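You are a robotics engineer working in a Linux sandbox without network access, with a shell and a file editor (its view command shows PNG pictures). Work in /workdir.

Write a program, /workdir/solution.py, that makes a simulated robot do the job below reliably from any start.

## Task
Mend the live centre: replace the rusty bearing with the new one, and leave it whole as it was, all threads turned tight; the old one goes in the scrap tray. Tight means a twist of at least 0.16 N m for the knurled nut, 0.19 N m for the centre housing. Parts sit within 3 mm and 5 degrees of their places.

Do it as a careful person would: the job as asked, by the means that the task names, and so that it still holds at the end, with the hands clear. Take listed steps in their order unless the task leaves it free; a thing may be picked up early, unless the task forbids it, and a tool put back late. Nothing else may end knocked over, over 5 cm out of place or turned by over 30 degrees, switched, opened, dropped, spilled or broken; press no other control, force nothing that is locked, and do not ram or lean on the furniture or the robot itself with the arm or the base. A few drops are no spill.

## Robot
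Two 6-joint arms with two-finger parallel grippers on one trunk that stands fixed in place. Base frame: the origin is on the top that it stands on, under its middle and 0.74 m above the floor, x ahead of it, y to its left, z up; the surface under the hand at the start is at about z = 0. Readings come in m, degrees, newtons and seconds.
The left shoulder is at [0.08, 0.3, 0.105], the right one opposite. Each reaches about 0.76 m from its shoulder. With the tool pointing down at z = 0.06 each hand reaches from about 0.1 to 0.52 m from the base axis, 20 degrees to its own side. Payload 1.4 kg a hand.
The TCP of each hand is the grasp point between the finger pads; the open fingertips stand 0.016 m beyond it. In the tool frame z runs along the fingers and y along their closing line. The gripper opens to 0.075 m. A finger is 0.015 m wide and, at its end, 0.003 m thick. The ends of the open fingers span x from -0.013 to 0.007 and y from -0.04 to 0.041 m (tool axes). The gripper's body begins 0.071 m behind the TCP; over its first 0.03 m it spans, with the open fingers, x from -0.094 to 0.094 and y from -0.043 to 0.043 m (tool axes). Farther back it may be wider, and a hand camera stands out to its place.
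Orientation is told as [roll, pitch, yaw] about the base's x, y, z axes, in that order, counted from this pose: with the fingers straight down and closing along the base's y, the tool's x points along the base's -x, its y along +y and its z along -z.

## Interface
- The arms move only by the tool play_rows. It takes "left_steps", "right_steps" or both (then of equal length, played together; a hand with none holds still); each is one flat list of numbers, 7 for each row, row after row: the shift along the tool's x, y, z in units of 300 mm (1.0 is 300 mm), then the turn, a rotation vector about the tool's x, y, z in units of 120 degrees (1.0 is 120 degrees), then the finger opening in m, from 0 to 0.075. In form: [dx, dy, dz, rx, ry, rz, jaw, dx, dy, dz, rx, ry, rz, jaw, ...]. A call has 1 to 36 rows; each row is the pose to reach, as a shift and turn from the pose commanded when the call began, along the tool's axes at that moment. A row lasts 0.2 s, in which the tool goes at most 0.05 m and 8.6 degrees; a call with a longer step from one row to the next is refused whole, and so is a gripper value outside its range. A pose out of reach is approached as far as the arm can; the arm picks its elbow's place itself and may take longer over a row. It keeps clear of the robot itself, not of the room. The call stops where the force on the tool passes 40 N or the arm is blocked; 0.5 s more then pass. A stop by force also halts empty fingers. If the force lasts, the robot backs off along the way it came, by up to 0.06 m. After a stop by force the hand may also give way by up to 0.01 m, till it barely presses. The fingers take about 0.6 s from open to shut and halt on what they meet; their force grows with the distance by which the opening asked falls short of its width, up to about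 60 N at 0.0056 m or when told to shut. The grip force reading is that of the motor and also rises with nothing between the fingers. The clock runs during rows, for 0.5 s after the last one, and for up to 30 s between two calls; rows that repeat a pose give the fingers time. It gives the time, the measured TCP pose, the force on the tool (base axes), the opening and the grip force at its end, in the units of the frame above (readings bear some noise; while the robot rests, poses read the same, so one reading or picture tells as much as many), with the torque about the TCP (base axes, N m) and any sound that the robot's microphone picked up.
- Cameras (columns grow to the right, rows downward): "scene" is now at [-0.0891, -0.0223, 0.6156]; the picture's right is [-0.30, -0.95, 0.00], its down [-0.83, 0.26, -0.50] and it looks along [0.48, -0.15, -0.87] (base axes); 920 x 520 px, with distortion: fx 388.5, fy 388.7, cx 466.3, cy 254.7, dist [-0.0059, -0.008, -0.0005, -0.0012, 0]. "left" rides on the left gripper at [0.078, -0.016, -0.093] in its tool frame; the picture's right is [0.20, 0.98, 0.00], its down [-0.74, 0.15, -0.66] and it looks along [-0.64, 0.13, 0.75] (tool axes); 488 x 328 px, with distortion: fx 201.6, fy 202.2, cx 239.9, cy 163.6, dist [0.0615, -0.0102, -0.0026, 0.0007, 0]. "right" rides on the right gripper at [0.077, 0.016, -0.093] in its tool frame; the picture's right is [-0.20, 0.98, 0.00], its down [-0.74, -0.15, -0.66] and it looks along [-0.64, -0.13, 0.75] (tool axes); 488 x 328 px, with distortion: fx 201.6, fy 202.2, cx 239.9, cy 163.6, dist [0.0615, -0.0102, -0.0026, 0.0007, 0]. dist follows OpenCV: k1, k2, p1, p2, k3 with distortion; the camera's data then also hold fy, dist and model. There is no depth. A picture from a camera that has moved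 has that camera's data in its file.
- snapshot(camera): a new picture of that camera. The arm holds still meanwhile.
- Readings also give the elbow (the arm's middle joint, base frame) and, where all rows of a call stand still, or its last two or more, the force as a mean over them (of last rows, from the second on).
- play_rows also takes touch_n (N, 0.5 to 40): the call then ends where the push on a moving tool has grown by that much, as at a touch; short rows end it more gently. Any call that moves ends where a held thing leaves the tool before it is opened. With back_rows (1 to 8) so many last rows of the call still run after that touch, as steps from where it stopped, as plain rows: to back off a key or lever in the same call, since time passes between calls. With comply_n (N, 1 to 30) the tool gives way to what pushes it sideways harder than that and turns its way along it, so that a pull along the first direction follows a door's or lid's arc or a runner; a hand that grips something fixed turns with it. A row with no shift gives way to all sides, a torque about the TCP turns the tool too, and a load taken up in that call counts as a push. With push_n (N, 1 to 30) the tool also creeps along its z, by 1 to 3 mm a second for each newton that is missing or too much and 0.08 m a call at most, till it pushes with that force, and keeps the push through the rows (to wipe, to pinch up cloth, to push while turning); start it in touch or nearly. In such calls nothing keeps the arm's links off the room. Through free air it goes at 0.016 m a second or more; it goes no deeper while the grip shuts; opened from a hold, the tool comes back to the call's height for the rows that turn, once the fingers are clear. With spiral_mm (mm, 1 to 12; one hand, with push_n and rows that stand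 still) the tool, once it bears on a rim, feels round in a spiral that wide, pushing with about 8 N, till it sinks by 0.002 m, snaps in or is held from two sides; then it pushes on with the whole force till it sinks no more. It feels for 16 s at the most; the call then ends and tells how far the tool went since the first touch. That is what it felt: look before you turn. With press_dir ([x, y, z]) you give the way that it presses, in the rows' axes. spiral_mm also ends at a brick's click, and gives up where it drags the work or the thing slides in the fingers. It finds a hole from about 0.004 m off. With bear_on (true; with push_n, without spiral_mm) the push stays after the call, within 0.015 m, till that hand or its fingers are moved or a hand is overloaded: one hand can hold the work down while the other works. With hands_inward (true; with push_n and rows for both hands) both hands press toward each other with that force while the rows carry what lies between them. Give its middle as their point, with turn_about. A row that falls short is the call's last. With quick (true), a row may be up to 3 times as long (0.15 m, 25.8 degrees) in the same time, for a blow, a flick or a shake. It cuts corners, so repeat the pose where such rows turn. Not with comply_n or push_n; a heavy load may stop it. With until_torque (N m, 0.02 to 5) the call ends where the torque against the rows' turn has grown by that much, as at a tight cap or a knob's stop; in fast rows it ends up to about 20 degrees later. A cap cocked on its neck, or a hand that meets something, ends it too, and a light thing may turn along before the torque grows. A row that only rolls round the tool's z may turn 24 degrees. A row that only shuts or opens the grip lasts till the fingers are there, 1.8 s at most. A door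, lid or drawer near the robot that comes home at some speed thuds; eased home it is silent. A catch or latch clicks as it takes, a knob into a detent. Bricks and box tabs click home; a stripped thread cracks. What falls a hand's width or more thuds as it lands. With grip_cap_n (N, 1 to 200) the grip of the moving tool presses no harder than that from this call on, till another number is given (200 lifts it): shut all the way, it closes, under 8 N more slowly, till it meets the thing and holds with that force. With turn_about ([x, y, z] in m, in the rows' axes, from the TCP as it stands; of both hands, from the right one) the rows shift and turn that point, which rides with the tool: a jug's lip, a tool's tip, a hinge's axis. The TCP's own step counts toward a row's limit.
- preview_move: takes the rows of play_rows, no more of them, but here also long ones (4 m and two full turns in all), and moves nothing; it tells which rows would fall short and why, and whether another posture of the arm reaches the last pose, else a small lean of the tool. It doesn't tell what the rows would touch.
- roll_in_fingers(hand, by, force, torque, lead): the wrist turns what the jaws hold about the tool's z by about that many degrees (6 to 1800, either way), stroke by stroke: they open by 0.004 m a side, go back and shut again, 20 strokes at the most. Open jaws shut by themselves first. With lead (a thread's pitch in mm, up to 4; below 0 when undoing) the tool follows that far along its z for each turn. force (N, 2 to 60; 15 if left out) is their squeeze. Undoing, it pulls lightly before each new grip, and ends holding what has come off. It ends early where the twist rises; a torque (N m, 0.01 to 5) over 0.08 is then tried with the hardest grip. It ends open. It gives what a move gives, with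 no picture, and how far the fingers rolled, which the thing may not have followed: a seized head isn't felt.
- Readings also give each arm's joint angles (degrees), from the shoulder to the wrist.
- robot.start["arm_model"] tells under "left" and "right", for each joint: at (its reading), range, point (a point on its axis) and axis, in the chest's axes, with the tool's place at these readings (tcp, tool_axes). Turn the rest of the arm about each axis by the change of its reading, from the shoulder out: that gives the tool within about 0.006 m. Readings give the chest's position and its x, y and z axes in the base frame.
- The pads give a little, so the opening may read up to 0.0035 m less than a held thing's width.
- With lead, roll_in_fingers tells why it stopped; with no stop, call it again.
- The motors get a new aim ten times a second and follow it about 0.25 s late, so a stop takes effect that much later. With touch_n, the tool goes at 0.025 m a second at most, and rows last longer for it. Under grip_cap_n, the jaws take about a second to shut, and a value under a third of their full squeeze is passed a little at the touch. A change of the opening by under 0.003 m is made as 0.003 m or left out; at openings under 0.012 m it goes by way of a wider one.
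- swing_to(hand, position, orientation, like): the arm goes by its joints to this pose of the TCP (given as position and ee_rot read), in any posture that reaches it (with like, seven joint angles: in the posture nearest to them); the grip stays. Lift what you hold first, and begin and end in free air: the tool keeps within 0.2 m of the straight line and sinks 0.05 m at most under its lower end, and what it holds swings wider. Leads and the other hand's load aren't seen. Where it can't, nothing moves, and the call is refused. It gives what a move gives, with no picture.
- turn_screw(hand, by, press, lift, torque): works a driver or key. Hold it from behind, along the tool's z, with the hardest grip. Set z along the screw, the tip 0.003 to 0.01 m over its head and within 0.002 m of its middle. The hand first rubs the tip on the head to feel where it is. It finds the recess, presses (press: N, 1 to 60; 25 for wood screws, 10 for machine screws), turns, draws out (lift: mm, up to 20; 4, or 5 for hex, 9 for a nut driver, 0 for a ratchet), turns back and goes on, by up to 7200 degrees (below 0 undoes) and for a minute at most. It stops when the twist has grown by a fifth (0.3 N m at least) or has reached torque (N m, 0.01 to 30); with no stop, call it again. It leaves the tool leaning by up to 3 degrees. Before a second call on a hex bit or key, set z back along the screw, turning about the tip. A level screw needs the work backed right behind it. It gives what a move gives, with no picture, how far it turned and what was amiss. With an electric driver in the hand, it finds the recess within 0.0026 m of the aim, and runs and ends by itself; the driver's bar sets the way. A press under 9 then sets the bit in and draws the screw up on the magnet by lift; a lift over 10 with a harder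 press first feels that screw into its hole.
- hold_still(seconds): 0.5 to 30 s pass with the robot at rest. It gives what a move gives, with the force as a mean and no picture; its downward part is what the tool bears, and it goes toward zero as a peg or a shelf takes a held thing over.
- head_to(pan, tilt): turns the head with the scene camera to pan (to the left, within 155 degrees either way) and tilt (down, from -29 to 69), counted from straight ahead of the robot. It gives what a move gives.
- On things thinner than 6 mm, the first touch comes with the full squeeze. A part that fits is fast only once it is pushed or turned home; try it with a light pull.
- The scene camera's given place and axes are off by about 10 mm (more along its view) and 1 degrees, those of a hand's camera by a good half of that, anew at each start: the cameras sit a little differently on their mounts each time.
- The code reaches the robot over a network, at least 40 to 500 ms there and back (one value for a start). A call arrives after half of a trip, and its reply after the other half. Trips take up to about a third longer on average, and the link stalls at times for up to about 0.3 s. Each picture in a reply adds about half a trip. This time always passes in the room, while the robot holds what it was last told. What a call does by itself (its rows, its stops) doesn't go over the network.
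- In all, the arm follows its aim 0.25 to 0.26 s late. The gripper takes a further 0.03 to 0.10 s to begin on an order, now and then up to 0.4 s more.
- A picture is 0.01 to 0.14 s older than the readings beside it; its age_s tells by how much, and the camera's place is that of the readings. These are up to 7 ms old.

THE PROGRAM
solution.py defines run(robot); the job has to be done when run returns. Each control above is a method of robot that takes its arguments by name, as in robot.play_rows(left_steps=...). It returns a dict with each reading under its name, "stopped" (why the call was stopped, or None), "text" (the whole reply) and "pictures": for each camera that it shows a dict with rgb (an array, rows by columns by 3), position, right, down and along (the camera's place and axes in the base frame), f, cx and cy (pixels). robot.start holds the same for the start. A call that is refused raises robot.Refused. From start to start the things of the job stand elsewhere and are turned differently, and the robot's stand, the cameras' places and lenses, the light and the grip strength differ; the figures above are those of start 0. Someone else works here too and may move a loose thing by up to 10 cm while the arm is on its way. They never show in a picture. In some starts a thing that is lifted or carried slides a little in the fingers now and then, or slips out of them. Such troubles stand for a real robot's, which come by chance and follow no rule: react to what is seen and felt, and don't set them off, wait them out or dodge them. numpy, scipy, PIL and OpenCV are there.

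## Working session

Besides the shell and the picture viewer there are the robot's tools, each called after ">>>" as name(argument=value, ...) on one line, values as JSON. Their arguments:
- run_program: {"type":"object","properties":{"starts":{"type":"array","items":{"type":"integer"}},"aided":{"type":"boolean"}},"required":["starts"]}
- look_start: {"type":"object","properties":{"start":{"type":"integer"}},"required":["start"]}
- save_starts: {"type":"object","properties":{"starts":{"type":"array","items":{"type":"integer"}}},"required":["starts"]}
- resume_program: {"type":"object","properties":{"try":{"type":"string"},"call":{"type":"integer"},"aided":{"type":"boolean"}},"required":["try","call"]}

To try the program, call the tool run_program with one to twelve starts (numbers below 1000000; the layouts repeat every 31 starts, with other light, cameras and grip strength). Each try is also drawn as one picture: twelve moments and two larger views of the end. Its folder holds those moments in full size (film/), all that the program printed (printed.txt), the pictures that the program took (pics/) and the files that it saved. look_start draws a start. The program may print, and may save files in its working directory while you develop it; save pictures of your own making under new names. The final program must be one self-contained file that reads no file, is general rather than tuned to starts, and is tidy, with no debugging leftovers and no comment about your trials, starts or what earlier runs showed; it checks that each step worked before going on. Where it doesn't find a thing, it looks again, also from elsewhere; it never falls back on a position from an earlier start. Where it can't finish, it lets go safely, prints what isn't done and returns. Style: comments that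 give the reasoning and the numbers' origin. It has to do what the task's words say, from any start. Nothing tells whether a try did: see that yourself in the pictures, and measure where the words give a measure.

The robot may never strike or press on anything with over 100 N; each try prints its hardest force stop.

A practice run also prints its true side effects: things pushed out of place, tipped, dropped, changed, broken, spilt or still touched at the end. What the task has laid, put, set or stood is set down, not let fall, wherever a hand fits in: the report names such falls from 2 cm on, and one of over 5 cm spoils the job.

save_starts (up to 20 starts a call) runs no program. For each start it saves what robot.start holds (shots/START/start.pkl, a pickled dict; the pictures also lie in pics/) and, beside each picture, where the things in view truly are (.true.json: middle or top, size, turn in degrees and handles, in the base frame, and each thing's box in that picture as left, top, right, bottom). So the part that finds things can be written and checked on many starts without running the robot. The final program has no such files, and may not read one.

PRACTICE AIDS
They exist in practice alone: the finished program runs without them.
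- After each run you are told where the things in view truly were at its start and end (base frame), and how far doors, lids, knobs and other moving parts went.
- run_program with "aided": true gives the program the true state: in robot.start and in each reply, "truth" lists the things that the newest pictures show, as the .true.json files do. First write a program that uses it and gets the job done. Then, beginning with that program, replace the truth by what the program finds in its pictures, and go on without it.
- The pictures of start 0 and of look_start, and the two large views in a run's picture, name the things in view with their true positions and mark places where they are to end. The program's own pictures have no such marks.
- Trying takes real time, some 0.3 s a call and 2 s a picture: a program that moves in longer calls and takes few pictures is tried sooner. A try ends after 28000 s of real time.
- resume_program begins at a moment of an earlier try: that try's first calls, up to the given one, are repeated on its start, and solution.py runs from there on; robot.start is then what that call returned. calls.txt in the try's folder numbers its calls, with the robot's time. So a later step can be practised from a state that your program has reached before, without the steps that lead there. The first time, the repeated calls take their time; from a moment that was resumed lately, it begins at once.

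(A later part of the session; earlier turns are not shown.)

```bash
cd /workdir; cat dev/src/f_bench.py
```

```text
from e_things import *


# ---------------------------------------------------------------- the bench: where things are

TIPS_POINT = np.array([-0.001, 0, TIP])     # between the fingertips, in the tool frame
TCP = np.zeros(3)
TILTS = (0, -10, 10, -20, 20, -30, 30, -34)
SURE = 0.5                                  # the least merit of a match that is believed


class Bench:
    """Knows what stands where, looks for things, and takes the arms past them."""

    def __init__(self, robot):
        self.robot = robot
        self.arms = [Arm(robot, side) for side in ("left", "right")]
        self.parts = parts()
        self.housing, self.nut, *self.rings, self.rusty, self.new = self.parts
        self.fixture = self.tray = self.leaflet = None      # [x, y, z, yaw]
        self.arm = self.helper = self.free = self.wall = None
        self.stowed = set()

    # -- obstacles and ways

    def other(self, arm):
        return self.arms[arm is self.arms[0]]

    def blocks(self, arm, without=()):
        other = self.other(arm)
        found = [*MAST, *(block(a.base, FOOT, 0, FOOT_TOP) for a in self.arms),
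                 block(other.base - [0.06, 0], (0.06, 0), 0.065 + arm.berth, 0.7),                 # the folded arm
                 block(other.base + [0.1, 0], (0.12, 0), 0.09, 0.7, bottom=0.35),
                 block(self.fixture, PLATE, 0, PLATE_TOP, self.fixture[3]),
                 block(self.fixture, CLAMP, 0, CLAMP_TOP, self.fixture[3]),
                 block(self.leaflet, LEAFLET, 0, LEAFLET_TOP, self.leaflet[3], LEAFLET_LEAN), self.wall]
        if self.tray is not None and "tray" not in without:
            found.append(block(self.tray, TRAY, 0, TRAY_TOP, self.tray[3]))
        if "shaft" not in without:
            found += [block(self.fixture, radius=0.022, top=0.052), block(self.fixture, radius=BORE, top=SHAFT_TOP)]
        for part in self.parts:
            at = self.place_of(part)
            if at is not None and part not in without and not (part.mounted and "shaft" in without):
                found += part.blocks(at)
        return found

    def place_of(self, part):
        if any(arm.held is part for arm in self.arms):
            return None
        return self.on_axis(part.seat + part.turned * PITCH) if part.mounted else part.spot

    def on_axis(self, z):
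        return np.r_[self.fixture[:2], z]

    def seeming_axis(self, part, z):
        """Where a held part seems to be when it is on the axis; a ring goes by the last three that were gauged."""
        gauged = [part] if part is self.housing else [*self.rings, self.new]
        return self.on_axis(z) + np.median([p.shift for p in gauged if p.shift is not None][:3] or [TCP], 0)

    def least_tilt(self):
        """Over the shaft joint 4 may run out; a ring that is to stay level there is held with this tilt."""
        arm = self.arm
        upright = np.r_[self.on_axis(SHAFT_TOP + 0.027), arm.bearing_to(self.fixture), 0]
        return max(pose_of(arm.placed(arm.joints(upright), arm.error))[4], 0)

    def stance(self, arm, points, in_tool, without=(), **options):
        yaw, tilt, room = stances(arm, np.array(points), in_tool, self.blocks(arm, without), **options)
        say(f"  stance yaw_rel {wrap(yaw-arm.bearing_to(np.array(points[0]))):.0f} tilt {tilt:.0f} room {room*1000:.0f}")  #DEV
        if room < -0.003 - arm.berth:       # the balls stand out so far beyond the true hand
            raise Trouble("the hand has no room there")
        return yaw, tilt

    def go(self, arm, pose, **options):
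        """Takes one arm to a pose, once the other is out of its way."""
        self.stow(self.other(arm))
        self.stowed.discard(arm)
        arm.at_shaft = False
        self.travel(arm, pose, **options)

    def travel(self, arm, pose, **options):
        heavy = arm.held is self.housing    # it would swing in the fingers if it were tipped or hurried
        poses = route(arm, pose, self.blocks(arm), 0.6 if heavy else 1.0, heavy)
        for leg in np.split(poses, [-5] if heavy and len(poses) > 8 else []):   # a halt to feel if it has slid
            done = arm.follow(leg, **options)
            self.check_hold(arm)
            if not done and norm(arm.pose[:3] - leg[-1, :3]) > 0.015:
                raise Trouble("the arm was stopped on its way")

    def check_hold(self, arm):
        if arm.held and not arm.has(arm.held, slid=True):
            raise Trouble(f"the {arm.held.name} slipped out")
        if arm.held is self.housing and abs(arm.opening - arm.pinch) > 0.0009:  # 1 cm along its taper
            raise Trouble("it slid in the fingers")

    def stow(self, *arms):
        """Folds arms up and back, over their own feet and out of the head camera's view."""
        for arm in (a for a in arms if a not in self.stowed):
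            # Never turned outward: there it would hide the table, or meet a wall.
            inward = -np.sign(arm.base[1])
            bearing = inward * np.clip(inward * arm.bearing_to(arm.pose), 0, 15)
            self.travel(arm, np.r_[arm.base + 0.22 * about(2, bearing)[:2, 0], 0.41, bearing, 65], jaw=min(arm.jaw, 0.04), rest=1)
            self.stowed.add(arm)

    # -- pictures

    def head_view(self, picture):
        """The robot's own feet show how the head camera truly sits."""
        view = View(picture)
        view.learn_table(np.vstack([circle(r, 0, 25, -110, 110) for r in (0.07, 0.085, 0.1)]))     # round the mast
        for arm in self.arms:
            for centre, radius in zip(*body(arm, arm.q)):
                view.hide(apply(inverse(view.frame), centre + 0.7 * radius * lattice(*[[-1, 1]] * 3)))
        told = view.frame
        feet = match(view, Shape(feet_outline), lambda x: inverse(told @ nudge(x)), np.zeros(6),
                     [0.008, 0.008, 0.014, 0.014, 0.014, 0.014], gap=4, tries=2500)
        say("  feet", feet)  #DEV
        if feet.merit > SURE:
            view.frame = told @ nudge(feet.values)
        keep_view(view, "head")  #DEV
        return view

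    def head_look(self, pan=0):
        self.robot.head_to(pan=pan, tilt=62)
        return self.head_view(self.robot.snapshot(camera="scene")["pictures"]["scene"])

    def survey(self):
        """A head picture of the whole table."""
        self.stow(*self.arms)
        return self.head_look()

    def look(self, arm):
        picture = self.robot.snapshot(camera=arm.side)["pictures"][arm.side]
        view = View(picture)
        # The joints may have crept since the last reply; the picture tells where they stood.
        arm.take_in(arm.chain.joints(view.frame @ inverse(arm.told_camera)))
        view.frame, to_camera = arm.tool @ arm.camera, inverse(arm.camera)
        for side in (-1, 1):
            for hull in FINGER_HULLS:
                view.hide(apply(to_camera, finger_points(arm.opening, side, hull)))
        view.learn_table(self.free[norm(self.free - view.frame[:3, 3]).argsort()], arm.table)
        arm.table = view.table
        keep_view(view, arm.side)  #DEV
        return view

    def hide_held(self, arm, view):
        if arm.held:
            corners = np.vstack([circle(arm.held.radius + 0.001, z, 12) for z in (-0.001, arm.held.height + 0.001)])
            view.hide(apply(inverse(arm.camera) @ arm.grasp, corners))

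    def find_camera(self, arm, picture, opening):
        """The fingers' outline shows how the hand camera truly sits on the gripper."""
        view, edges = View(picture), fingers_outline(opening)
        told = arm.told_camera = inverse(arm.chain.forward(arm.q)) @ view.frame
        fingers = match(view, Shape(lambda eye: edges), lambda x: inverse(told @ nudge(x)), np.zeros(6),
                        [0.004, 0.004, 0.008, 0.006, 0.006, 0.006], gap=4, tries=3000)
        say("  fingers", arm.side, fingers)  #DEV
        arm.camera, arm.table = told @ nudge(fingers.values), np.median(view.tints, (0, 1))
        return fingers.outline > 0.7

    def sight_fixture(self, arm):
        """Looks, and corrects the arm's joint offsets by where the fixture shows."""
        view = self.look(arm)
        clear = view.open.copy()
        self.hide_held(arm, view)
        fixture = frame(self.fixture[:3], about(2, self.fixture[3]))
        for widen in (1, 5):
            doubt = arm.doubt + np.diag((widen * arm.DRIFT) ** 2)
            seen = match(view, FIXTURE, lambda e: inverse(arm.placed(arm.q, e) @ arm.camera) @ fixture, arm.steady, doubt,
                         gap=4, tries=500 if arm.calibrated and widen == 1 else 3000)
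            if seen.merit > SURE and seen.outline > 0.7:
                before = arm.pose  #DEV
                arm.learn(seen.values, doubt, seen.doubt)
                say("  fixture", str(seen)[:26], arm.error * ([1] * 6 + [1e3] * 3 + [1, 1]), "shift", (arm.pose - before) * [1e3, 1e3, 1e3, 1, 1])  #DEV
                view.frame, view.open = arm.tool @ arm.camera, clear
                return view
            say("  fixture NOT SEEN", seen)  #DEV
        raise Trouble("the fixture does not show in the hand camera")

    def fit_held(self, arm, view, guess, doubt, tries=1200):
        """The held part's frame in the tool's, and the share of its outline that bears this out."""
        seen = match(view, arm.held.shape(ANY), lambda x: inverse(arm.camera) @ guess @ nudge(x), np.zeros(6), doubt, tries=tries)
        say("  held", arm.held.name, seen, tint_of(view, arm.held.shape(ANY), inverse(arm.camera) @ guess @ nudge(seen.values)))  #DEV
        return guess @ nudge(seen.values), seen.outline     # its colour says little in the hand's shadow

    def sight_taken(self, arm, height_doubt):
        """The camera looks down at 40 degrees, so it cannot tell ahead from up.  While the ring still
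        lies on the table its height is known, and a picture tells where it sits across the pads."""
        grasp, share = self.fit_held(arm, self.look(arm), arm.taken, [0.0025, 0.0005, height_doubt, 0.005, 0.005, 0.001])
        if share > 0.6:
            arm.grasp = arm.taken = grasp
        say("  taken", arm.grasp[:3, 3] * 1000)  #DEV

    def sight_held(self, arm, view):
        """Measures how far the held part has slid down; the housing may also have swung between the pads."""
        heavy = arm.held is self.housing
        grasp, share = self.fit_held(arm, view, arm.taken, [0.003, 0.0005, 0.002, 0.005, 0.07, 0.001] if heavy else
                                     [0.0004, 0.0003, 0.003, 0.005, 0.01, 0.001])
        if heavy and (share < 0.8 or abs(arm.opening - arm.pinch) > 0.0009):
            wider = self.fit_held(arm, view, arm.grasp, [0.012, 0.001, 0.02, 0.01, 0.15, 0.001], 6000)
            if wider[1] > max(share + 0.1, 0.65):
                grasp, share = wider
                arm.taken = grasp
        if share > 0.65:
            arm.grasp = grasp
        arm.pinch = arm.opening
        say("  grasp", arm.grasp[:3, 3] * 1000, "level at", round(level_tilt(arm), 1))  #DEV
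        check_held(arm)  #DEV

    def gauge(self, arm):
        """Half a pixel at the plate is millimetres at the shaft's top.  A held ring that is round the
        shaft is known to be on its axis, so it shows how far the camera is out up there."""
        arm.line(arm.pose)
        self.sight_fixture(arm)
        arm.held.shift = arm.held_at - self.on_axis(arm.held_at[2])
        say("  gauged", arm.held.name, arm.held.shift * 1000)  #DEV
        check_held(arm)  #DEV

    def sight_mounted(self, part, view):
        """How far from its expected place a part on the shaft shows; None if it does not show there."""
        at, shape = self.place_of(part), part.shape(ANY, on_shaft=True)
        seen = match(view, shape, standing(view), [*at, 0], [0.0015, 0.0015, 0.002, 1], tries=1000)
        say("  mounted", part.name, seen, "off", (seen.values[:3] - at) * 1000, tint_of(view, shape, standing(view)(seen.values)))  #DEV
        return seen.values[:3] - at if seen.merit > 0.6 and norm(seen.values[:2] - at[:2]) < 0.004 else None

    # -- finding things

    def map_table(self):
        for arm in self.arms:
            self.find_camera(arm, self.robot.start["pictures"][arm.side], arm.opening)
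        # The hands start close to the leaflet, so it is found before they move.
        if not (self.spy_work(self.head_view(self.robot.start["pictures"]["scene"]))
                or any(self.spy_work(self.head_look(pan)) for pan in (0, 25, -25, 50, -50))):
            raise Trouble("the live centre or its leaflet is not to be seen")
        # The plate lies square to the wall, which is somewhere behind the leaflet and both hands.
        out = about(2, self.fixture[3])[:, 0]
        out = out * np.sign(out @ (self.leaflet[:3] - self.fixture[:3]))
        corners = apply(frame(self.leaflet[:3], about(2, self.leaflet[3])), stack([-LEAFLET[0], LEAFLET[0]], LEAFLET[1] + LEAFLET_HEEL, 0))
        depth = max((corners @ out).max(), *((body(arm, arm.q)[0] @ out).max() + 0.06 for arm in self.arms))
        self.wall = block(out * (depth + 0.5), (0.5, 2), 0, 2, self.fixture[3])
        self.arm, self.helper = sorted(self.arms, key=lambda arm: norm(arm.base - self.fixture[:2]))
        view = self.survey()
        self.spy_work(view)
        # Parts are put only where 45 mm round about is bare table.
        spots = lattice(np.arange(-0.15, 0.5, 0.015), np.arange(-0.75, 0.75, 0.015), [0])
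        around = np.vstack([circle(r, 0, 12) for r in (0.01, 0.028, 0.045)])
        self.free = spots[view.sample(view.layers[..., 3], view.project(spots[:, None] + around)).min(1) > 0.55]
        self.spy_tray(view)
        self.spy(self.new, view)

    def spy_work(self, view):
        """Finds the fixture and the leaflet, anywhere in front of the robot."""
        places = lattice(np.arange(-0.15, 0.55, 0.008), np.arange(-0.7, 0.7, 0.008), [0], np.arange(0, 180, 15))
        fixture = sweep(view, FIXTURE, places, [0.004, 0.004, 0.001, 5], gap=2.5)
        places = lattice(np.arange(0.15, 0.65, 0.012), np.arange(-0.5, 0.5, 0.025), [0], np.arange(-170, 11, 4))
        leaflet = sweep(view, LEAFLET_FRONT, places, [0.012, 0.02, 0.001, 3], gap=3.5)
        say("  fixture", fixture, "\n  leaflet", leaflet)  #DEV
        if min(fixture.merit, leaflet.merit) > SURE:
            self.fixture, self.leaflet = fixture.values * [1, 1, 0, 1], leaflet.values * [1, 1, 0, 1]
        return min(fixture.merit, leaflet.merit) > SURE

    def spy_tray(self, view):
        places = lattice(np.arange(-0.1, 0.65, 0.012), np.arange(-0.75, 0.75, 0.012), [0], np.arange(0, 180, 15))
        seen = sweep(view, SCRAP_TRAY, places, [0.008, 0.008, 0.004, 7], gap=4)
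        say("  tray", seen)  #DEV
        if seen.colour > 0.55 and seen.outline > 0.4:
            self.tray = seen.values
            return True
        return False

    def spy(self, part, view):
        """Searches all that a picture shows of the table, but for the places of the other parts."""
        places = lattice(np.arange(-0.2, 0.6, 0.004), np.arange(-0.8, 0.8, 0.004), [0], [0])
        places = places[view.shows(view.project(places[:, :3] + part.height / 2 * UP))]
        for other in self.parts:
            if other is not part and other.spot is not None:
                places = places[norm(places[:, :2] - other.spot[:2]) > 0.02]
        far = view.frame[2, 3] > 0.5
        seen = sweep(view, part.shape(), places, [0.003, 0.003, 0.001, 1], gap=1.5 if far else 2.5)
        say("  spy", part.name, seen, tint_of(view, part.shape(), standing(view)(seen.values)))  #DEV
        if seen.merit > SURE:
            part.spot = seen.values[:3] * [1, 1, 0]
        return seen.merit > SURE

    def watch(self):
        """Someone may move the housing, the one loose thing that is tall enough to be in the arm's way."""
        part = self.housing
        if part.spot is not None:
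            view = self.head_look()
            if view.shows(view.project(part.spot + circle(part.radius, np.mean(part.BAND), 8))).all():
                seen = match(view, part.shape(), standing(view), [*part.spot[:2], 0, 0], [0.007, 0.007, 0.002, 1], gap=2)
                say("  watch", seen)  #DEV
                if seen.merit < SURE:
                    self.spy(part, view)

    def is_bare(self, arm, view, spot):
        """Whether the table is empty for 35 mm round a spot, as far as it shows past the held part."""
        self.hide_held(arm, view)
        pixels = view.project(spot + np.vstack([circle(r, 0, int(r * 1500)) for r in np.arange(0.005, 0.036, 0.005)]))
        table = view.sample(view.layers[..., 3], pixels)[view.shows(pixels)]
        say("  bare", len(table), [int((table < t).sum()) for t in (0.02, 0.05, 0.1, 0.2, 0.3, 0.5)])  #DEV
        return (table < 0.05).sum() < 6     # even half a ring covers more of the 207 points

    def search(self, spy, name, near, height=0.16):
        """Looks with the hand from here, with the head, and with the hand from all over the table."""
        print(f"Looking for the {name}.")
        for arm in self.arms:
            if arm not in self.stowed and spy(self.look(arm)):
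                return
        if spy(self.survey()):
            return
        posts = lattice(np.arange(-0.08, 0.4, 0.14), np.arange(-0.63, 0.7, 0.14), [height])
        posts = posts[norm(posts[:, None, :2] - self.free[:, :2]).min(1) < 0.07]
        for post in posts[norm(posts[:, :2] - near[:2]).argsort()][:10]:
            try:
                self.go(self.arm, placing(post, TCP, *self.stance(self.arm, [post], TCP, give=20)), rest=1)
            except Trouble:
                continue
            if spy(self.look(self.arm)):
                return
        raise Trouble(f"the {name} is not to be found")

    # -- choosing places

    def free_spots(self, arms, apart):
        """Bare spots within reach, and how far each is from where the arms work with ease."""
        spots = self.free
        for arm in arms:
            spots = spots[np.abs(norm(spots[:, :2] - arm.base) - 0.28) < 0.13]
            spots = spots[distances(spots + 0.001 * UP, self.blocks(arm)).min(1) > apart]
        return spots, sum(np.maximum(np.abs(norm(spots[:, :2] - arm.base) - 0.29) - 0.08, 0)
                          + 0.003 * np.maximum(np.abs(arm.bearing_to(spots)) - 80, 0) for arm in arms)

    def ring_spots(self, arms, count=1):
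        """The handiest free spots: near the fixture, with room to put a ring and take it again."""
        spots, strain = self.free_spots(arms, 0.045)
        cost = norm(spots - self.fixture[:3]) + 3 * strain
        spots, cost = spots[cost.argsort()][:200], np.sort(cost)[:200]
        room = AMPLE
        for arm in arms:
            yaw, _, spare = stances(arm, spots[:, None] + np.outer([0.002, 0.04], UP), TIPS_POINT, self.blocks(arm), yaws=np.arange(-60, 61, 30)).T
            room, cost = np.minimum(room, spare), cost + 0.0007 * np.abs(yaw - arm.bearing_to(spots))
        cost += 8 * (AMPLE - room)
        chosen = []
        for k in cost.argsort():
            if len(chosen) < count and room[k] > 0.005 and all(norm(spots[k] - c) > 0.06 for c in chosen):
                chosen.append(spots[k])
        if not chosen:
            raise Trouble("there is no free place on the table")
        return chosen

    def housing_spot(self, arm, tilt):
        """The housing topples at a touch, so it goes where the arm will keep farthest from it."""
        held, arm.held = arm.held, None
        ends = self.ring_spots([arm], 7) + [p[:3] for p in (self.tray, self.new.spot) if p is not None]
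        ways = np.linspace(self.on_axis(0.16), np.array(ends) + 0.02 * UP, 6)
        poses = stack(*np.moveaxis(ways, -1, 0), arm.bearing_to(ways), 0).reshape(-1, 5)
        swing = stack(*self.on_axis(0.13), arm.bearing_to(self.fixture) + np.linspace(-120, 120, 12), 0)
        centres, radii = body(arm, arm.chain.joints(tool_frame(np.r_[poses, swing])))
        arm.held = held
        spots, strain = self.free_spots([arm], 0.07)
        spare = np.array([(distances(centres, self.housing.blocks(spot)).min(-1) - radii).min(-1) for spot in spots]).clip(max=0.07)
        room = stances(arm, spots[:, None] + np.outer([0, 0.06, 0.07], UP), arm.grasp[:3, 3], self.blocks(arm), tilts=(tilt,),
                       yaws=np.arange(-40, 41, 20), tilted=[0, 0, -20])[:, 2]
        score = 3 * room.clip(max=0.02) + spare.min(1) + 2 * spare.mean(1) - 0.04 * norm(spots - self.fixture[:3]) - 0.3 * strain
        if not len(spots) or room[score.argmax()] < 0:
            raise Trouble("there is no free place for the housing")
        say("  housing spot", spots[score.argmax()], room[score.argmax()], spare[score.argmax()].min())  #DEV
        return spots[score.argmax()]


def level_tilt(arm):
    """The tilt of the tool at which the held part is level."""
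    return float(atand(-arm.grasp[0, 2], -arm.grasp[2, 2]))
```

```bash
cd /workdir; sed -n 1,290p dev/src/g_job.py
```

```text
from f_bench import *


# ---------------------------------------------------------------- the job

RING_GRIP, HARD_GRIP = 35, 200              # N; 200 lifts the cap
HOUSING_TILT = 35                           # only tilted so far can the hand lift it over the nut
SHANK_HOLD = 0.119                          # the TCP over the housing's rim, when carrying it
TIGHT = 0.26                                # N m: a third more than the 0.19 that is asked
# A stop comes late, so the grip is set to slip before a thread could strip.  The pads' friction
# is about 0.38, so a grip of F slips at a twist of 0.38 F times the part's width.
SLIP_TWIST = 0.40


class Job(Bench):

    def mend(self):
        self.map_table()
        self.calibrate(self.arm)
        for part in (self.housing, self.nut, *self.rings):
            self.carry(part, self.park)
        self.carry(self.rusty, self.scrap)
        for part in (self.new, *self.rings[::-1], self.nut, self.housing):
            self.carry(part, self.mount)
        self.stow(*self.arms)

    def calibrate(self, arm):
        """The first look at the fixture is from beside it, as the hand may still be 2 cm off."""
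        foot, ahead = self.on_axis(PLATE_TOP), np.array([-0.065, 0, 0.175])
        for yaws in (np.arange(-90, 91, 10), np.arange(30, 111, 10), np.arange(-110, -29, 10)):
            try:
                self.go(arm, placing(foot, ahead, *self.stance(arm, [foot], ahead, tilts=(10, 0, 20, 30), yaws=yaws, give=15)), rest=1)
                return self.sight_fixture(arm)
            except Trouble as trouble:
                print(f"Looking again: {trouble}.")
        raise Trouble("the hand camera does not find the fixture")

    def carry(self, part, put):
        """Takes a part from wherever it is and puts it; after any mishap it starts from what it finds."""
        mishap = False
        self.watch()
        for _ in range(16):
            say(f"=== {part.name}: {put.__name__}")  #DEV
            try:
                if mishap:
                    mishap = False
                    self.recover()
                    self.watch()
                arm = self.scrapper() if put == self.scrap else self.arm
                if put == self.mount and part.mounted and part.sure:
                    return self.tighten(part) if part.turns else None
                if arm.held is part:
                    put(arm, part)
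                    if put != self.mount:
                        return
                elif self.other(arm).held is part:
                    self.park(self.other(arm), part, arm)
                elif part.mounted:
                    self.take_off(part)
                elif part is self.housing:
                    self.take_up_housing()
                else:
                    self.take_up(part, arm)
            except (Trouble, self.robot.Refused) as trouble:
                print(f"{part.name.capitalize()}: {trouble}; trying again.")
                mishap = True
                if isinstance(trouble, Missed) and part.mounted:    # missed twice, it is not on the shaft
                    part.mounted, part.sure = part.sure, False
        raise Trouble(f"the {part.name} would not go where it belongs")

    def reaches(self, arm, point, without):
        """The room that a nearly upright hand has at this point of the table."""
        points = point + np.outer([0.002, 0.04], UP)
        return stances(arm, points, TIPS_POINT, self.blocks(arm, without), tilts=TILTS[:5])[2]

    def scrapper(self):
        if self.tray is None:
            return self.arm
        return max((self.arm, self.helper), key=lambda arm: min(self.reaches(arm, self.tray[:3] + 0.07 * UP, ["tray"]), 0.02))

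    def recover(self):
        """Takes stock after a mishap, and draws the hands up and out of the work."""
        for arm in (a for a in self.arms if a not in self.stowed):
            arm.whim = RANDOM.uniform(-35, 35)      # the next try is not to be the same as this one
            part = arm.held
            over_shaft = arm.at_shaft if part else norm(arm.pose[:2] - self.fixture[:2]) < 0.025
            if part and not arm.has(part, slid=True):
                part.spot, arm.held = arm.held_at * [1, 1, 0], None
                if over_shaft:
                    part.fall_on_shaft()
            elif part:
                self.sight_held(arm, self.look(arm))
                if over_shaft and arm.held_at[2] < SHAFT_TOP + 0.008:   # not clear of it: back down it goes
                    self.slide_down(arm, part, arm.pose)
                    arm.held = None
                    part.fall_on_shaft()
            if arm.held:
                rise = 0 if over_shaft else 0.04 - arm.held_at[2]
            else:
                arm.grip(max(arm.jaw, 0.055), load=0)
                round_housing = self.place_of(self.housing) is not None and norm(arm.pose[:2] - self.place_of(self.housing)[:2]) < 0.04
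                rise = (self.place_of(self.housing)[2] + 0.19 if round_housing else 0.16 if over_shaft else 0.06) - arm.pose[2]
            if rise > 0.003:
                arm.line(moved(arm.pose, rise * UP), rest=1)

    # -- on the table

    def take_up(self, part, wanted):
        """Takes a ring with the wanted arm, or with the other if that gets at it much better."""
        for _ in range(4):
            if part.spot is None:
                self.find(part, self.fixture)
            arm = max((wanted, self.other(wanted)), key=lambda arm: min(self.reaches(arm, part.spot, [part]), 0.008))
            if not arm.calibrated:
                self.calibrate(arm)
            tilts = np.add(TILTS, self.least_tilt() if arm is self.arm else 0)
            yaw, tilt = self.stance(arm, part.spot + np.outer([0.002, 0.03], UP), TIPS_POINT, [part], tilts=tilts)
            self.go(arm, placing(part.spot + 0.03 * UP, TIPS_POINT, yaw, tilt), jaw=part.width + 0.018, rest=1)
            if self.sight_loose(arm, part):
                break
        else:
            raise Trouble("it is not where it seemed to be")
        # The fingertips go down onto the table, so that they take the ring by its whole height.
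        corner = 0.006 * abs(sind(tilt))    # the tips are 12 mm wide
        low = placing(part.spot + corner * UP, TIPS_POINT, yaw, tilt)
        arm.settle(moved(low, 0.008 * UP), within=0.0025)
        if arm.touch_down(low) > 0.007:
            raise Trouble("a finger came down on something")
        touched = arm.aim is not None       # else the robot stopped it short
        table = apply(arm.tool, TIPS_POINT[None])[0, 2] - 0.002 - corner
        self.take(arm, part, np.r_[part.spot[:2], table] if touched else part.spot)
        self.sight_taken(arm, 0.0004 if touched else 0.002)
        arm.line(moved(arm.pose, 0.03 * UP))
        self.check_hold(arm)

    def sight_loose(self, arm, part):
        """Finds a part under the hand; tells whether it is near enough to take from here."""
        view, expected = self.look(arm), part.spot
        seen = match(view, part.shape(), standing(view), [*expected[:2], 0, 0], [0.007, 0.007, 0.0015, 1], gap=3, tries=1000)
        say("  loose", part.name, seen, "off", (seen.values[:3] - expected) * 1000, tint_of(view, part.shape(), standing(view)(seen.values)))  #DEV
        if seen.merit > SURE:
            part.spot = seen.values[:3]
            return norm(part.spot[:2] - expected[:2]) < 0.012
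        self.find(part, expected)
        return False

    def find(self, part, near):
        """Searches the table for a part; if it is not there, it may have fallen onto the shaft."""
        try:
            self.search(lambda view: self.spy(part, view), part.name, near, 0.25 if part is self.housing else 0.16)
        except Trouble:
            part.fall_on_shaft()
            raise

    def take_up_housing(self):
        arm, part = self.arm, self.housing
        for _ in range(4):
            if part.spot is None:
                self.find(part, self.fixture)
            way = part.spot + np.outer([SHANK_HOLD, SHANK_HOLD + 0.06, part.height + 0.035], UP)
            yaw, tilt = self.stance(arm, way, TCP, [part], tilts=(HOUSING_TILT,), tilted=[0, 0, -20], give=10)
            self.go(arm, placing(way[2], TCP, yaw, tilt - 20), jaw=0.06, rest=1)    # less tilted, the camera sees all of it
            if self.sight_loose(arm, part):
                break
        else:
            raise Trouble("it is not where it seemed to be")
        for _ in range(2):
            arm.settle(placing(part.spot + SHANK_HOLD * UP, TCP, yaw, tilt))
            if not self.sight_loose(arm, part):
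                raise Trouble("it is not between the fingers")
            if norm(arm.pose[:2] - part.spot[:2]) < 0.0025:
                break
        self.take(arm, part, part.spot)
        arm.line(moved(arm.pose, 0.04 * UP), step=0.012, load=part.weight, rest=1)
        self.check_hold(arm)

    def take(self, arm, part, at):
        """Shuts the fingers on a part that stands at that place."""
        arm.shut_on(part, HARD_GRIP if part is self.housing else RING_GRIP)
        arm.grasp = inverse(arm.tool) @ frame(at, about(2, arm.pose[3]))
        arm.grasp[1, 3] = 0                 # the fingers centre it
        arm.held, arm.taken, arm.pinch, arm.at_shaft = part, arm.grasp, arm.opening, part.mounted
        part.spot, part.mounted, part.sure = None, False, True

    def park(self, arm, part, taker=None):
        """Puts a part on the table, where the taker (if it is the other arm) can get at it too."""
        for _ in range(4):
            if part is self.housing:
                spot, tilts = self.housing_spot(arm, level_tilt(arm)), (level_tilt(arm),)
            else:
                spot, tilts = self.ring_spots({arm, taker or arm})[0], (level_tilt(arm), *TILTS)
            yaw, tilt = self.stance(arm, spot + np.outer([0.002, 0.06], UP), arm.grasp[:3, 3], tilts=tilts)
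            self.go(arm, placing(spot + 0.06 * UP, arm.grasp[:3, 3], yaw, tilt), rest=1)
            view = self.look(arm)
            self.sight_held(arm, view)
            if part is self.housing:
                tilt = level_tilt(arm)
                break
            if self.is_bare(arm, view, spot):
                break
            self.free = self.free[norm(self.free - spot) > 0.04]        # something has been put there
        self.set_down(arm, part, spot, yaw, tilt)

    def scrap(self, arm, part):
        for _ in range(4):
            if self.tray is None:
                self.search(self.spy_tray, "scrap tray", self.fixture)
            floor = self.tray[:3] + TRAY_FLOOR * UP
            yaw, tilt = self.stance(arm, floor + np.outer([0.005, 0.11], UP), arm.grasp[:3, 3], ["tray"], tilts=(level_tilt(arm), *TILTS))
            self.go(arm, placing(floor + 0.11 * UP, arm.grasp[:3, 3], yaw, tilt), rest=1)
            expected, view = self.tray, self.look(arm)
            if not self.spy_tray(view):
                self.search(self.spy_tray, "scrap tray", expected)
            elif norm(self.tray[:2] - expected[:2]) < 0.02:
                return self.set_down(arm, part, self.tray[:3] + TRAY_FLOOR * UP, yaw, tilt)
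        raise Trouble("the tray is not where it seemed to be")

    def set_down(self, arm, part, spot, yaw, tilt):
        askew = part.radius * abs(sind(tilt - level_tilt(arm)))
        low = placing(spot + askew * UP, arm.grasp[:3, 3], yaw, tilt)
        arm.line(moved(low, 0.014 * UP), rest=1)
        if part is self.housing:
            # Pushed down, it would tip with the soft wrist; so the arm only ceases to bear it.  That lowers it by 8 mm.
            arm.line(moved(low, 0.006 * UP), step=0.004, rest=1)
            say("  before unloading", (arm.pose - low)[:3] * 1000)  #DEV
            arm.line(moved(low, 0.004 * UP), load=0, rest=2)
            over = arm.pose[2] - low[2]
            say("  unloaded", (arm.pose - low)[:3] * 1000)  #DEV
        else:
            over = arm.touch_down(low, 0.022)
        self.check_hold(arm)
        if over > (0.014 if part in (self.rusty, self.housing) else 0.009):     # their heights are less well known
            self.free = self.free[norm(self.free - spot) > 0.04]
            arm.line(moved(arm.pose, 0.03 * UP), load=part.weight)
            raise Trouble("it came down on something")
        part.spot = arm.held_at - askew * UP
        if part is self.rusty:              # fingers that open on the tray's floor would drag it
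            arm.line(moved(arm.pose, 0.002 * UP), rest=1)
        self.let_go(arm, part.height + 0.035 - SHANK_HOLD if part is self.housing else 0.035)

    def let_go(self, arm, rise):
        part, arm.held = arm.held, None
        arm.grip(part.width + (0.035 if part is self.housing else 0.014), load=0)
        if rise:
            arm.line(moved(arm.pose, rise * UP))

    # -- on the shaft

    def over_shaft(self, part):
        """The pose from which the fingers go straight down round a part on the shaft."""
        arm = self.arm
        arm.whim = 0                        # the camera is gauged for one view of the shaft
        if part is self.housing:
            heights = part.seat + SHANK_HOLD + np.array([0, 0.1])
            yaw, _ = self.stance(arm, [self.on_axis(z) for z in heights], TCP, ["shaft"], tilts=(HOUSING_TILT,))
            return np.r_[self.on_axis(0.237), yaw, 15]
        yaw, tilt = self.stance(arm, [self.on_axis(part.seat), self.on_axis(0.135)], TIPS_POINT, ["shaft"], tilts=(self.least_tilt(),), give=5)
        return placing(self.on_axis(0.142), TIPS_POINT, yaw, tilt)

    def take_off(self, part):
        arm, above = self.arm, self.over_shaft(part)
        self.go(arm, above, jaw=0.06 if part is self.housing else 0.05)
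        if part is self.nut:
            self.wind_off(part)
        else:
            self.lift_off(part, above)
        arm.line(placing(self.seeming_axis(part, SHAFT_TOP + 0.014), arm.grasp[:3, 3], *self.level_pose(arm)[3:]), step=0.015)
        self.check_hold(arm)

    def level_pose(self, arm):
        return np.r_[arm.pose[:4], level_tilt(arm)]

    def lift_off(self, part, above):
        """Takes a ring, or unscrews and takes the housing, and lifts it a little to feel that it is free."""
        arm, raise_by, misses = self.arm, 0.0, 0
        # A ring that fell may hang anywhere from the shaft's shoulder down.
        hangs = [] if part.sure or part.turns else list(np.arange(SHOULDER, part.seat + part.height - 0.001, -0.015))
        for _ in range(7 + len(hangs)):
            if part.turned < part.turns:
                self.reach_round(part)
                self.unscrew(part, part.turns + 0.25)
                part.turned = part.turns
            at = self.on_axis(hangs[0]) if hangs else self.place_of(part) + raise_by * UP
            if part is self.housing:
                hold = placing(at + SHANK_HOLD * UP, TCP, above[3], HOUSING_TILT)
                arm.grip(0.05)
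                arm.line(np.r_[arm.pose[:3], above[3], arm.pose[4]])
            else:                           # the tips stay just clear of the ring below, which may be wider
                hold = placing(at + 0.0025 * UP, TIPS_POINT, *above[3:])
            arm.line(hold, jaw=max(arm.jaw, 0.05), rest=1)
```

```bash
cd /workdir; sed -n 290,540p dev/src/g_job.py
```

```text
            arm.line(hold, jaw=max(arm.jaw, 0.05), rest=1)
            if part is self.housing:        # tilted so far, the camera looks over the fixture
                shift = self.sight_mounted(part, self.look(arm))
                part.shift = np.zeros(3) if shift is None else shift
                at, hold = at + part.shift, moved(hold, part.shift)
            else:
                self.sight_fixture(arm)
            arm.settle(hold)
            try:
                self.take(arm, part, at)
            except Trouble as trouble:      # too wide is the ring below, too narrow the bare shaft
                if not hangs:
                    raise_by += -0.002 if isinstance(trouble, Missed) else 0.002
                    misses += isinstance(trouble, Missed)
                if misses == 2:
                    raise
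                hangs = hangs[1:]
                arm.grip(0.05)
                continue
            # A thread catches again at the least turn forward, so it is turned back as it is lifted.
            lifted = moved(hold, 0.009 * UP, yaw=15 if part.turns else 0)
            arm.line(lifted, step=0.003, load=part.weight, rest=1)
            self.check_hold(arm)
            if lifted[2] - arm.pose[2] < 0.005:
                return
            arm.held, part.mounted, part.turned = None, True, max(part.turns - 0.5, 0)
            arm.grip(0.05, load=0)
        raise Trouble("it does not come off")

    def wind_off(self, part):
        """A nut that is let go at the end of its thread may spring off, so its last strokes pull it."""
        arm = self.arm
        self.reach_round(part)
        low, high, tilt = self.unscrew(part, part.turns - 0.45)
        while part.turned < 2 * part.turns:
            self.wind(part, low, tilt)
            at = self.place_of(part)
            self.take(arm, part, at)
            arm.line(moved(arm.pose, 0.008 * UP), step=0.004)
            turned = self.turn(part, high, tilt, 0.008, pace=15, rest=1)
            self.check_hold(arm)
            say("  pulled", (arm.held_at - at) * 1000)  #DEV
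            if arm.held_at[2] - at[2] > 0.005 + turned * PITCH / 2:
                return
            arm.held, part.mounted = None, True
            arm.grip(0.05)
        raise Trouble("it does not come off")

    def mount(self, arm, part):
        arm.whim, glanced = 0, np.zeros(3)
        # Where it strikes the shaft's end, the next tries go round about what the camera says, and
        # against the way in which it glanced off.
        for aside in np.r_[np.zeros((2, 3)), circle(0.1 * part.radius, 0, 3), circle(0.18 * part.radius, 0, 5)]:
            level = self.hover(arm, part)
            if level is None:
                break
            target = self.seeming_axis(part, SHAFT_TOP) + aside - 0.4 * glanced
            arm.plumb(arm.grasp[:3, 3], target, 0.006 if part is self.nut else 0.01)
            self.check_hold(arm)
            glanced = np.clip(arm.held_at - target, -0.004, 0.004) * [1, 1, 0]
            say("  dipped to", (arm.held_at - self.seeming_axis(part, SHAFT_TOP)) * 1000)  #DEV
            if self.start_thread(arm) if part is self.nut else (
                    arm.held_at[2] < target[2] - 0.004 and self.slide_down(arm, part, level)):
                if not part.turns:
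                    self.gauge(arm)
                part.mounted, part.turned = True, part.turns
                return self.let_go(arm, 0 if part.turns else SHAFT_TOP + 0.016 + TIP - arm.pose[2])
            print(f"The {part.name} did not go on; trying again.")
            arm.line(moved(level, 0.002 * UP, yaw=10 if part.turns else 0), step=0.012)
            self.check_hold(arm)
        self.park(arm, part)                # it sits badly in the fingers, and is taken afresh

    def hover(self, arm, part):
        """Holds a part 9 mm over the shaft; gives the pose that has it level there, if there is one."""
        for _ in range(3):
            tilt = level_tilt(arm)
            ends = [self.seeming_axis(part, z) for z in (part.seat + part.turns * PITCH, SHAFT_TOP + 0.009)]
            try:
                level = placing(ends[1], arm.grasp[:3, 3], *self.stance(arm, ends, arm.grasp[:3, 3], ["shaft"], tilts=(tilt,), give=4))
            except Trouble as trouble:
                print(f"Held like this, {trouble}.")
                return None
            dip = atand(0.01, norm(self.fixture[:2] - arm.base))    # the shoulder tips it so far on the way down
            above = placing(ends[1], arm.grasp[:3, 3], level[3], tilt + dip)
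            if not arm.at_shaft:
                self.go(arm, moved(above, 0.006 * UP))
            arm.at_shaft = True
            arm.line(above, rest=2)
            self.check_hold(arm)
            self.sight_held(arm, self.look(arm) if part is self.housing else self.sight_fixture(arm))
            off = arm.held_at - ends[1]
            if norm(off[:2]) < 0.005 and abs(off[2]) < 0.0035 and abs(level_tilt(arm) - tilt) < 3:
                break
        return placing(ends[1], arm.grasp[:3, 3], *level[3:])

    def slide_down(self, arm, part, level):
        """Lowers a part that is round the shaft; tells whether it has got to its seat."""
        def at(z):
            return placing(self.seeming_axis(part, z), arm.grasp[:3, 3], *level[3:])

        def gets_to(z, within):
            """It may catch on an edge, and is then wriggled round."""
            for wriggle in (0.002, 0.0035, 0):
                self.check_hold(arm)
                say(f"  stage {z:.3f} residual {(arm.pose-at(z))[:3]*1000}")  #DEV
                if arm.pose[2] - at(z)[2] < within:
                    return True
                if wriggle:
                    pushing = at(max(arm.held_at[2] - 0.008, z - 0.004))
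                    arm.follow([moved(pushing, by) for by in circle(wriggle, 0, 11, 0, 450)] + [pushing, at(z - 0.002)], rest=1)
            return False

        seat = part.seat + part.turns * PITCH
        # Short stages keep the push small if it jams: the arm gives about 1 mm for each newton.
        for z in np.arange(arm.held_at[2] - 0.018, seat + 0.004, -0.02):
            arm.line(at(z), step=0.008, rest=1)
            if not gets_to(z, 0.007):
                return False
        arm.touch_down(at(seat), 0.012)
        return gets_to(seat, 0.005)

    def start_thread(self, arm):
        """Turns the nut forward under the push that it has; if it has caught, a light pull does not lift it."""
        arm.line(moved(arm.pose, -0.003 * UP, yaw=-45))
        low = arm.pose
        arm.line(moved(low, 0.007 * UP), rest=1)
        self.check_hold(arm)
        say(f"  pull: rose {(arm.pose[2]-low[2])*1000:.1f}")  #DEV
        return arm.pose[2] - low[2] < 0.002

    # -- threads

    def hold_height(self, part):
        """The TCP's height for turning: low on the housing's shank, on nearly all of the nut."""
        return part.seat + np.clip(part.turned, 0, part.turns) * PITCH + (0.114 if part is self.housing else 0.001 + TIP)

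    def swing(self, part):
        """The widest clear range of yaw for turning a part, and the tilt for it."""
        arm, yaws, best = self.arm, np.arange(-125, 126, 5), (0, 0, 0, 0)
        heights = self.hold_height(part) + PITCH * (np.array([[0], [part.turns + 1]]) - part.turned)
        # Close to its base the arm cannot hold the hand quite upright; a lean costs less than short strokes.
        for tilt, lean in lattice((0, 8, 16, 24) if part is self.housing else (0, 5, 10), (0.5, 2, 3.5)):
            poses = stack(*self.fixture[:2], heights, arm.bearing_to(self.fixture) + yaws, tilt)
            clear = (clearance(arm, poses, self.blocks(arm, ["shaft"]), lean) > 0.008).all(0)
            for run in np.split(np.arange(len(yaws)), np.flatnonzero(np.diff(clear)) + 1):
                if clear[run[0]]:
                    low, high = yaws[run[[0, -1]]]
                    best = max(best, (min(high - low, 150) - 2 * tilt - 30 * (lean - 0.5), low, high, tilt))
        say("  swing", np.array(best))  #DEV
        if best[0] < 20:
            raise Trouble("the hand has no room to turn it")
        return best[1:]

    def sweep_to(self, part, yaw, tilt, rise=0.0, pace=23):
        """Rows that turn the hand about the shaft, to a yaw that is counted from the arm's line."""
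        here, bearing = self.arm.pose, self.arm.bearing_to(self.fixture)
        there = np.r_[self.on_axis(self.hold_height(part) + rise), bearing + yaw, tilt]
        here[3] = bearing + wrap(here[3] - bearing)
        n = int(norm((there - here)[3:]) / pace + norm((there - here)[:3]) / 0.02) + 1
        return here + np.r_[np.arange(1, n), n - 0.25, n][:, None] / n * (there - here)

    def wind(self, part, yaw, tilt):
        """Opens the fingers and turns them back round the part."""
        arm, rows = self.arm, self.sweep_to(part, yaw, tilt)
        arm.follow(rows, jaw=part.width + 0.018, rest=1)
        say("  wound off", (arm.pose - rows[-1])[:3] * 1000)  #DEV
        arm.settle(rows[-1], 0.004)

    def turn(self, part, yaw, tilt, rise=0.0, pace=23, **options):
        """Turns the gripped part; gives the turns that the hand made."""
        arm, bearing = self.arm, self.arm.bearing_to(self.fixture)
        first, before = wrap(arm.pose[3] - bearing), part.turned
        part.turned += (yaw - first) / 360
        rows = self.sweep_to(part, yaw, tilt, rise, pace)
        rows[:, :3] = rows[-1, :3]          # on the axis from the first row on
        done = arm.follow(rows, **options)
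        turned = wrap(arm.pose[3] - bearing) - first
        part.turned = before + (turned - np.clip(turned, -3, 3)) / 360      # 3 degrees go in wind-up
        say(f"  stroke turned {part.turned:.2f} by {turned:.0f}", arm.stopped)  #DEV
        if not arm.has(part) or not done and "torque" not in arm.stopped:
            raise Trouble("the fingers lost it in turning")
        return part.turned - before

    def stroke(self, part, first, last, tilt, grip, **options):
        """Winds to the first yaw, grips and turns to the last; tells whether the twist stopped it."""
        self.wind(part, first, tilt)
        self.arm.shut_on(part, grip)
        self.turn(part, last, tilt, **options)
        return "torque" in self.arm.stopped

    def reach_round(self, part):
        """Lowers the open fingers round a threaded part, and looks at the fixture."""
        arm = self.arm
        if norm(arm.pose[:2] - self.fixture[:2]) > 0.02:
            self.go(arm, self.over_shaft(part), jaw=0.055)
        low, high, tilt = self.swing(part)
        yaw = arm.bearing_to(self.fixture) + np.clip(0, low, high)
        arm.line(np.r_[self.on_axis(self.hold_height(part)), yaw, tilt], jaw=max(arm.jaw, 0.05), rest=1)
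        self.sight_fixture(arm)

    def unscrew(self, part, until):
        """Undoes a thread up to so many turns; gives the swing."""
        low, high, tilt = self.swing(part)
        while part.turned < until - 0.05:
            self.stroke(part, max(low, high - 360 * (until - part.turned) - 3), high, tilt, HARD_GRIP)
        return low, high, tilt

    def tighten(self, part):
        """Runs a part down until the twist stops the hand, and then once more in a slow stroke."""
        self.reach_round(part)
        arm, (low, high, tilt) = self.arm, self.swing(part)
        grip = SLIP_TWIST / (0.38 * part.width) + 3     # the grip comes out 3 N under its cap
        middle, tight = (low + high) / 2, False
        for _ in range(int((part.turned + 2.5) * 360 / (high - low)) + 1):      # a thread may catch late
            tight = (self.stroke(part, high, low, tilt, grip * (1.3 if part.turned < -1 else 1), until_torque=TIGHT)
                     and self.stroke(part, min(middle + 20, high), max(middle - 20, low), tilt, grip, pace=3, until_torque=TIGHT))
            if tight:
                break
        arm.grip(0.05)
        self.reach_round(part)
        if not tight or part.turned > 1.7:  # 2.5 mm short of its seat
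            part.turned = part.turned if tight else part.turns
            part.sure = False
            raise Trouble("it sticks on its thread" if tight else "it turns without getting tight")
        part.turned = 0
        arm.line(np.r_[self.on_axis(0.237 if part is self.housing else 0.158), arm.pose[3:]])
        print(f"The {part.name} is tight.")

    def give_up(self, trouble):
        print(f"Not done: {trouble}.")
        for step in (self.recover, lambda: [self.park(arm, arm.held) for arm in self.arms if arm.held], lambda: self.stow(*self.arms)):
            try:
                step()
            except (Trouble, self.robot.Refused) as further:
                print(f"In letting go: {further}.")


def run(robot):
    job = Job(robot)
    try:
        job.mend()
        print("The live centre is mended.")
    except (Trouble, robot.Refused) as trouble:
        job.give_up(trouble)
```

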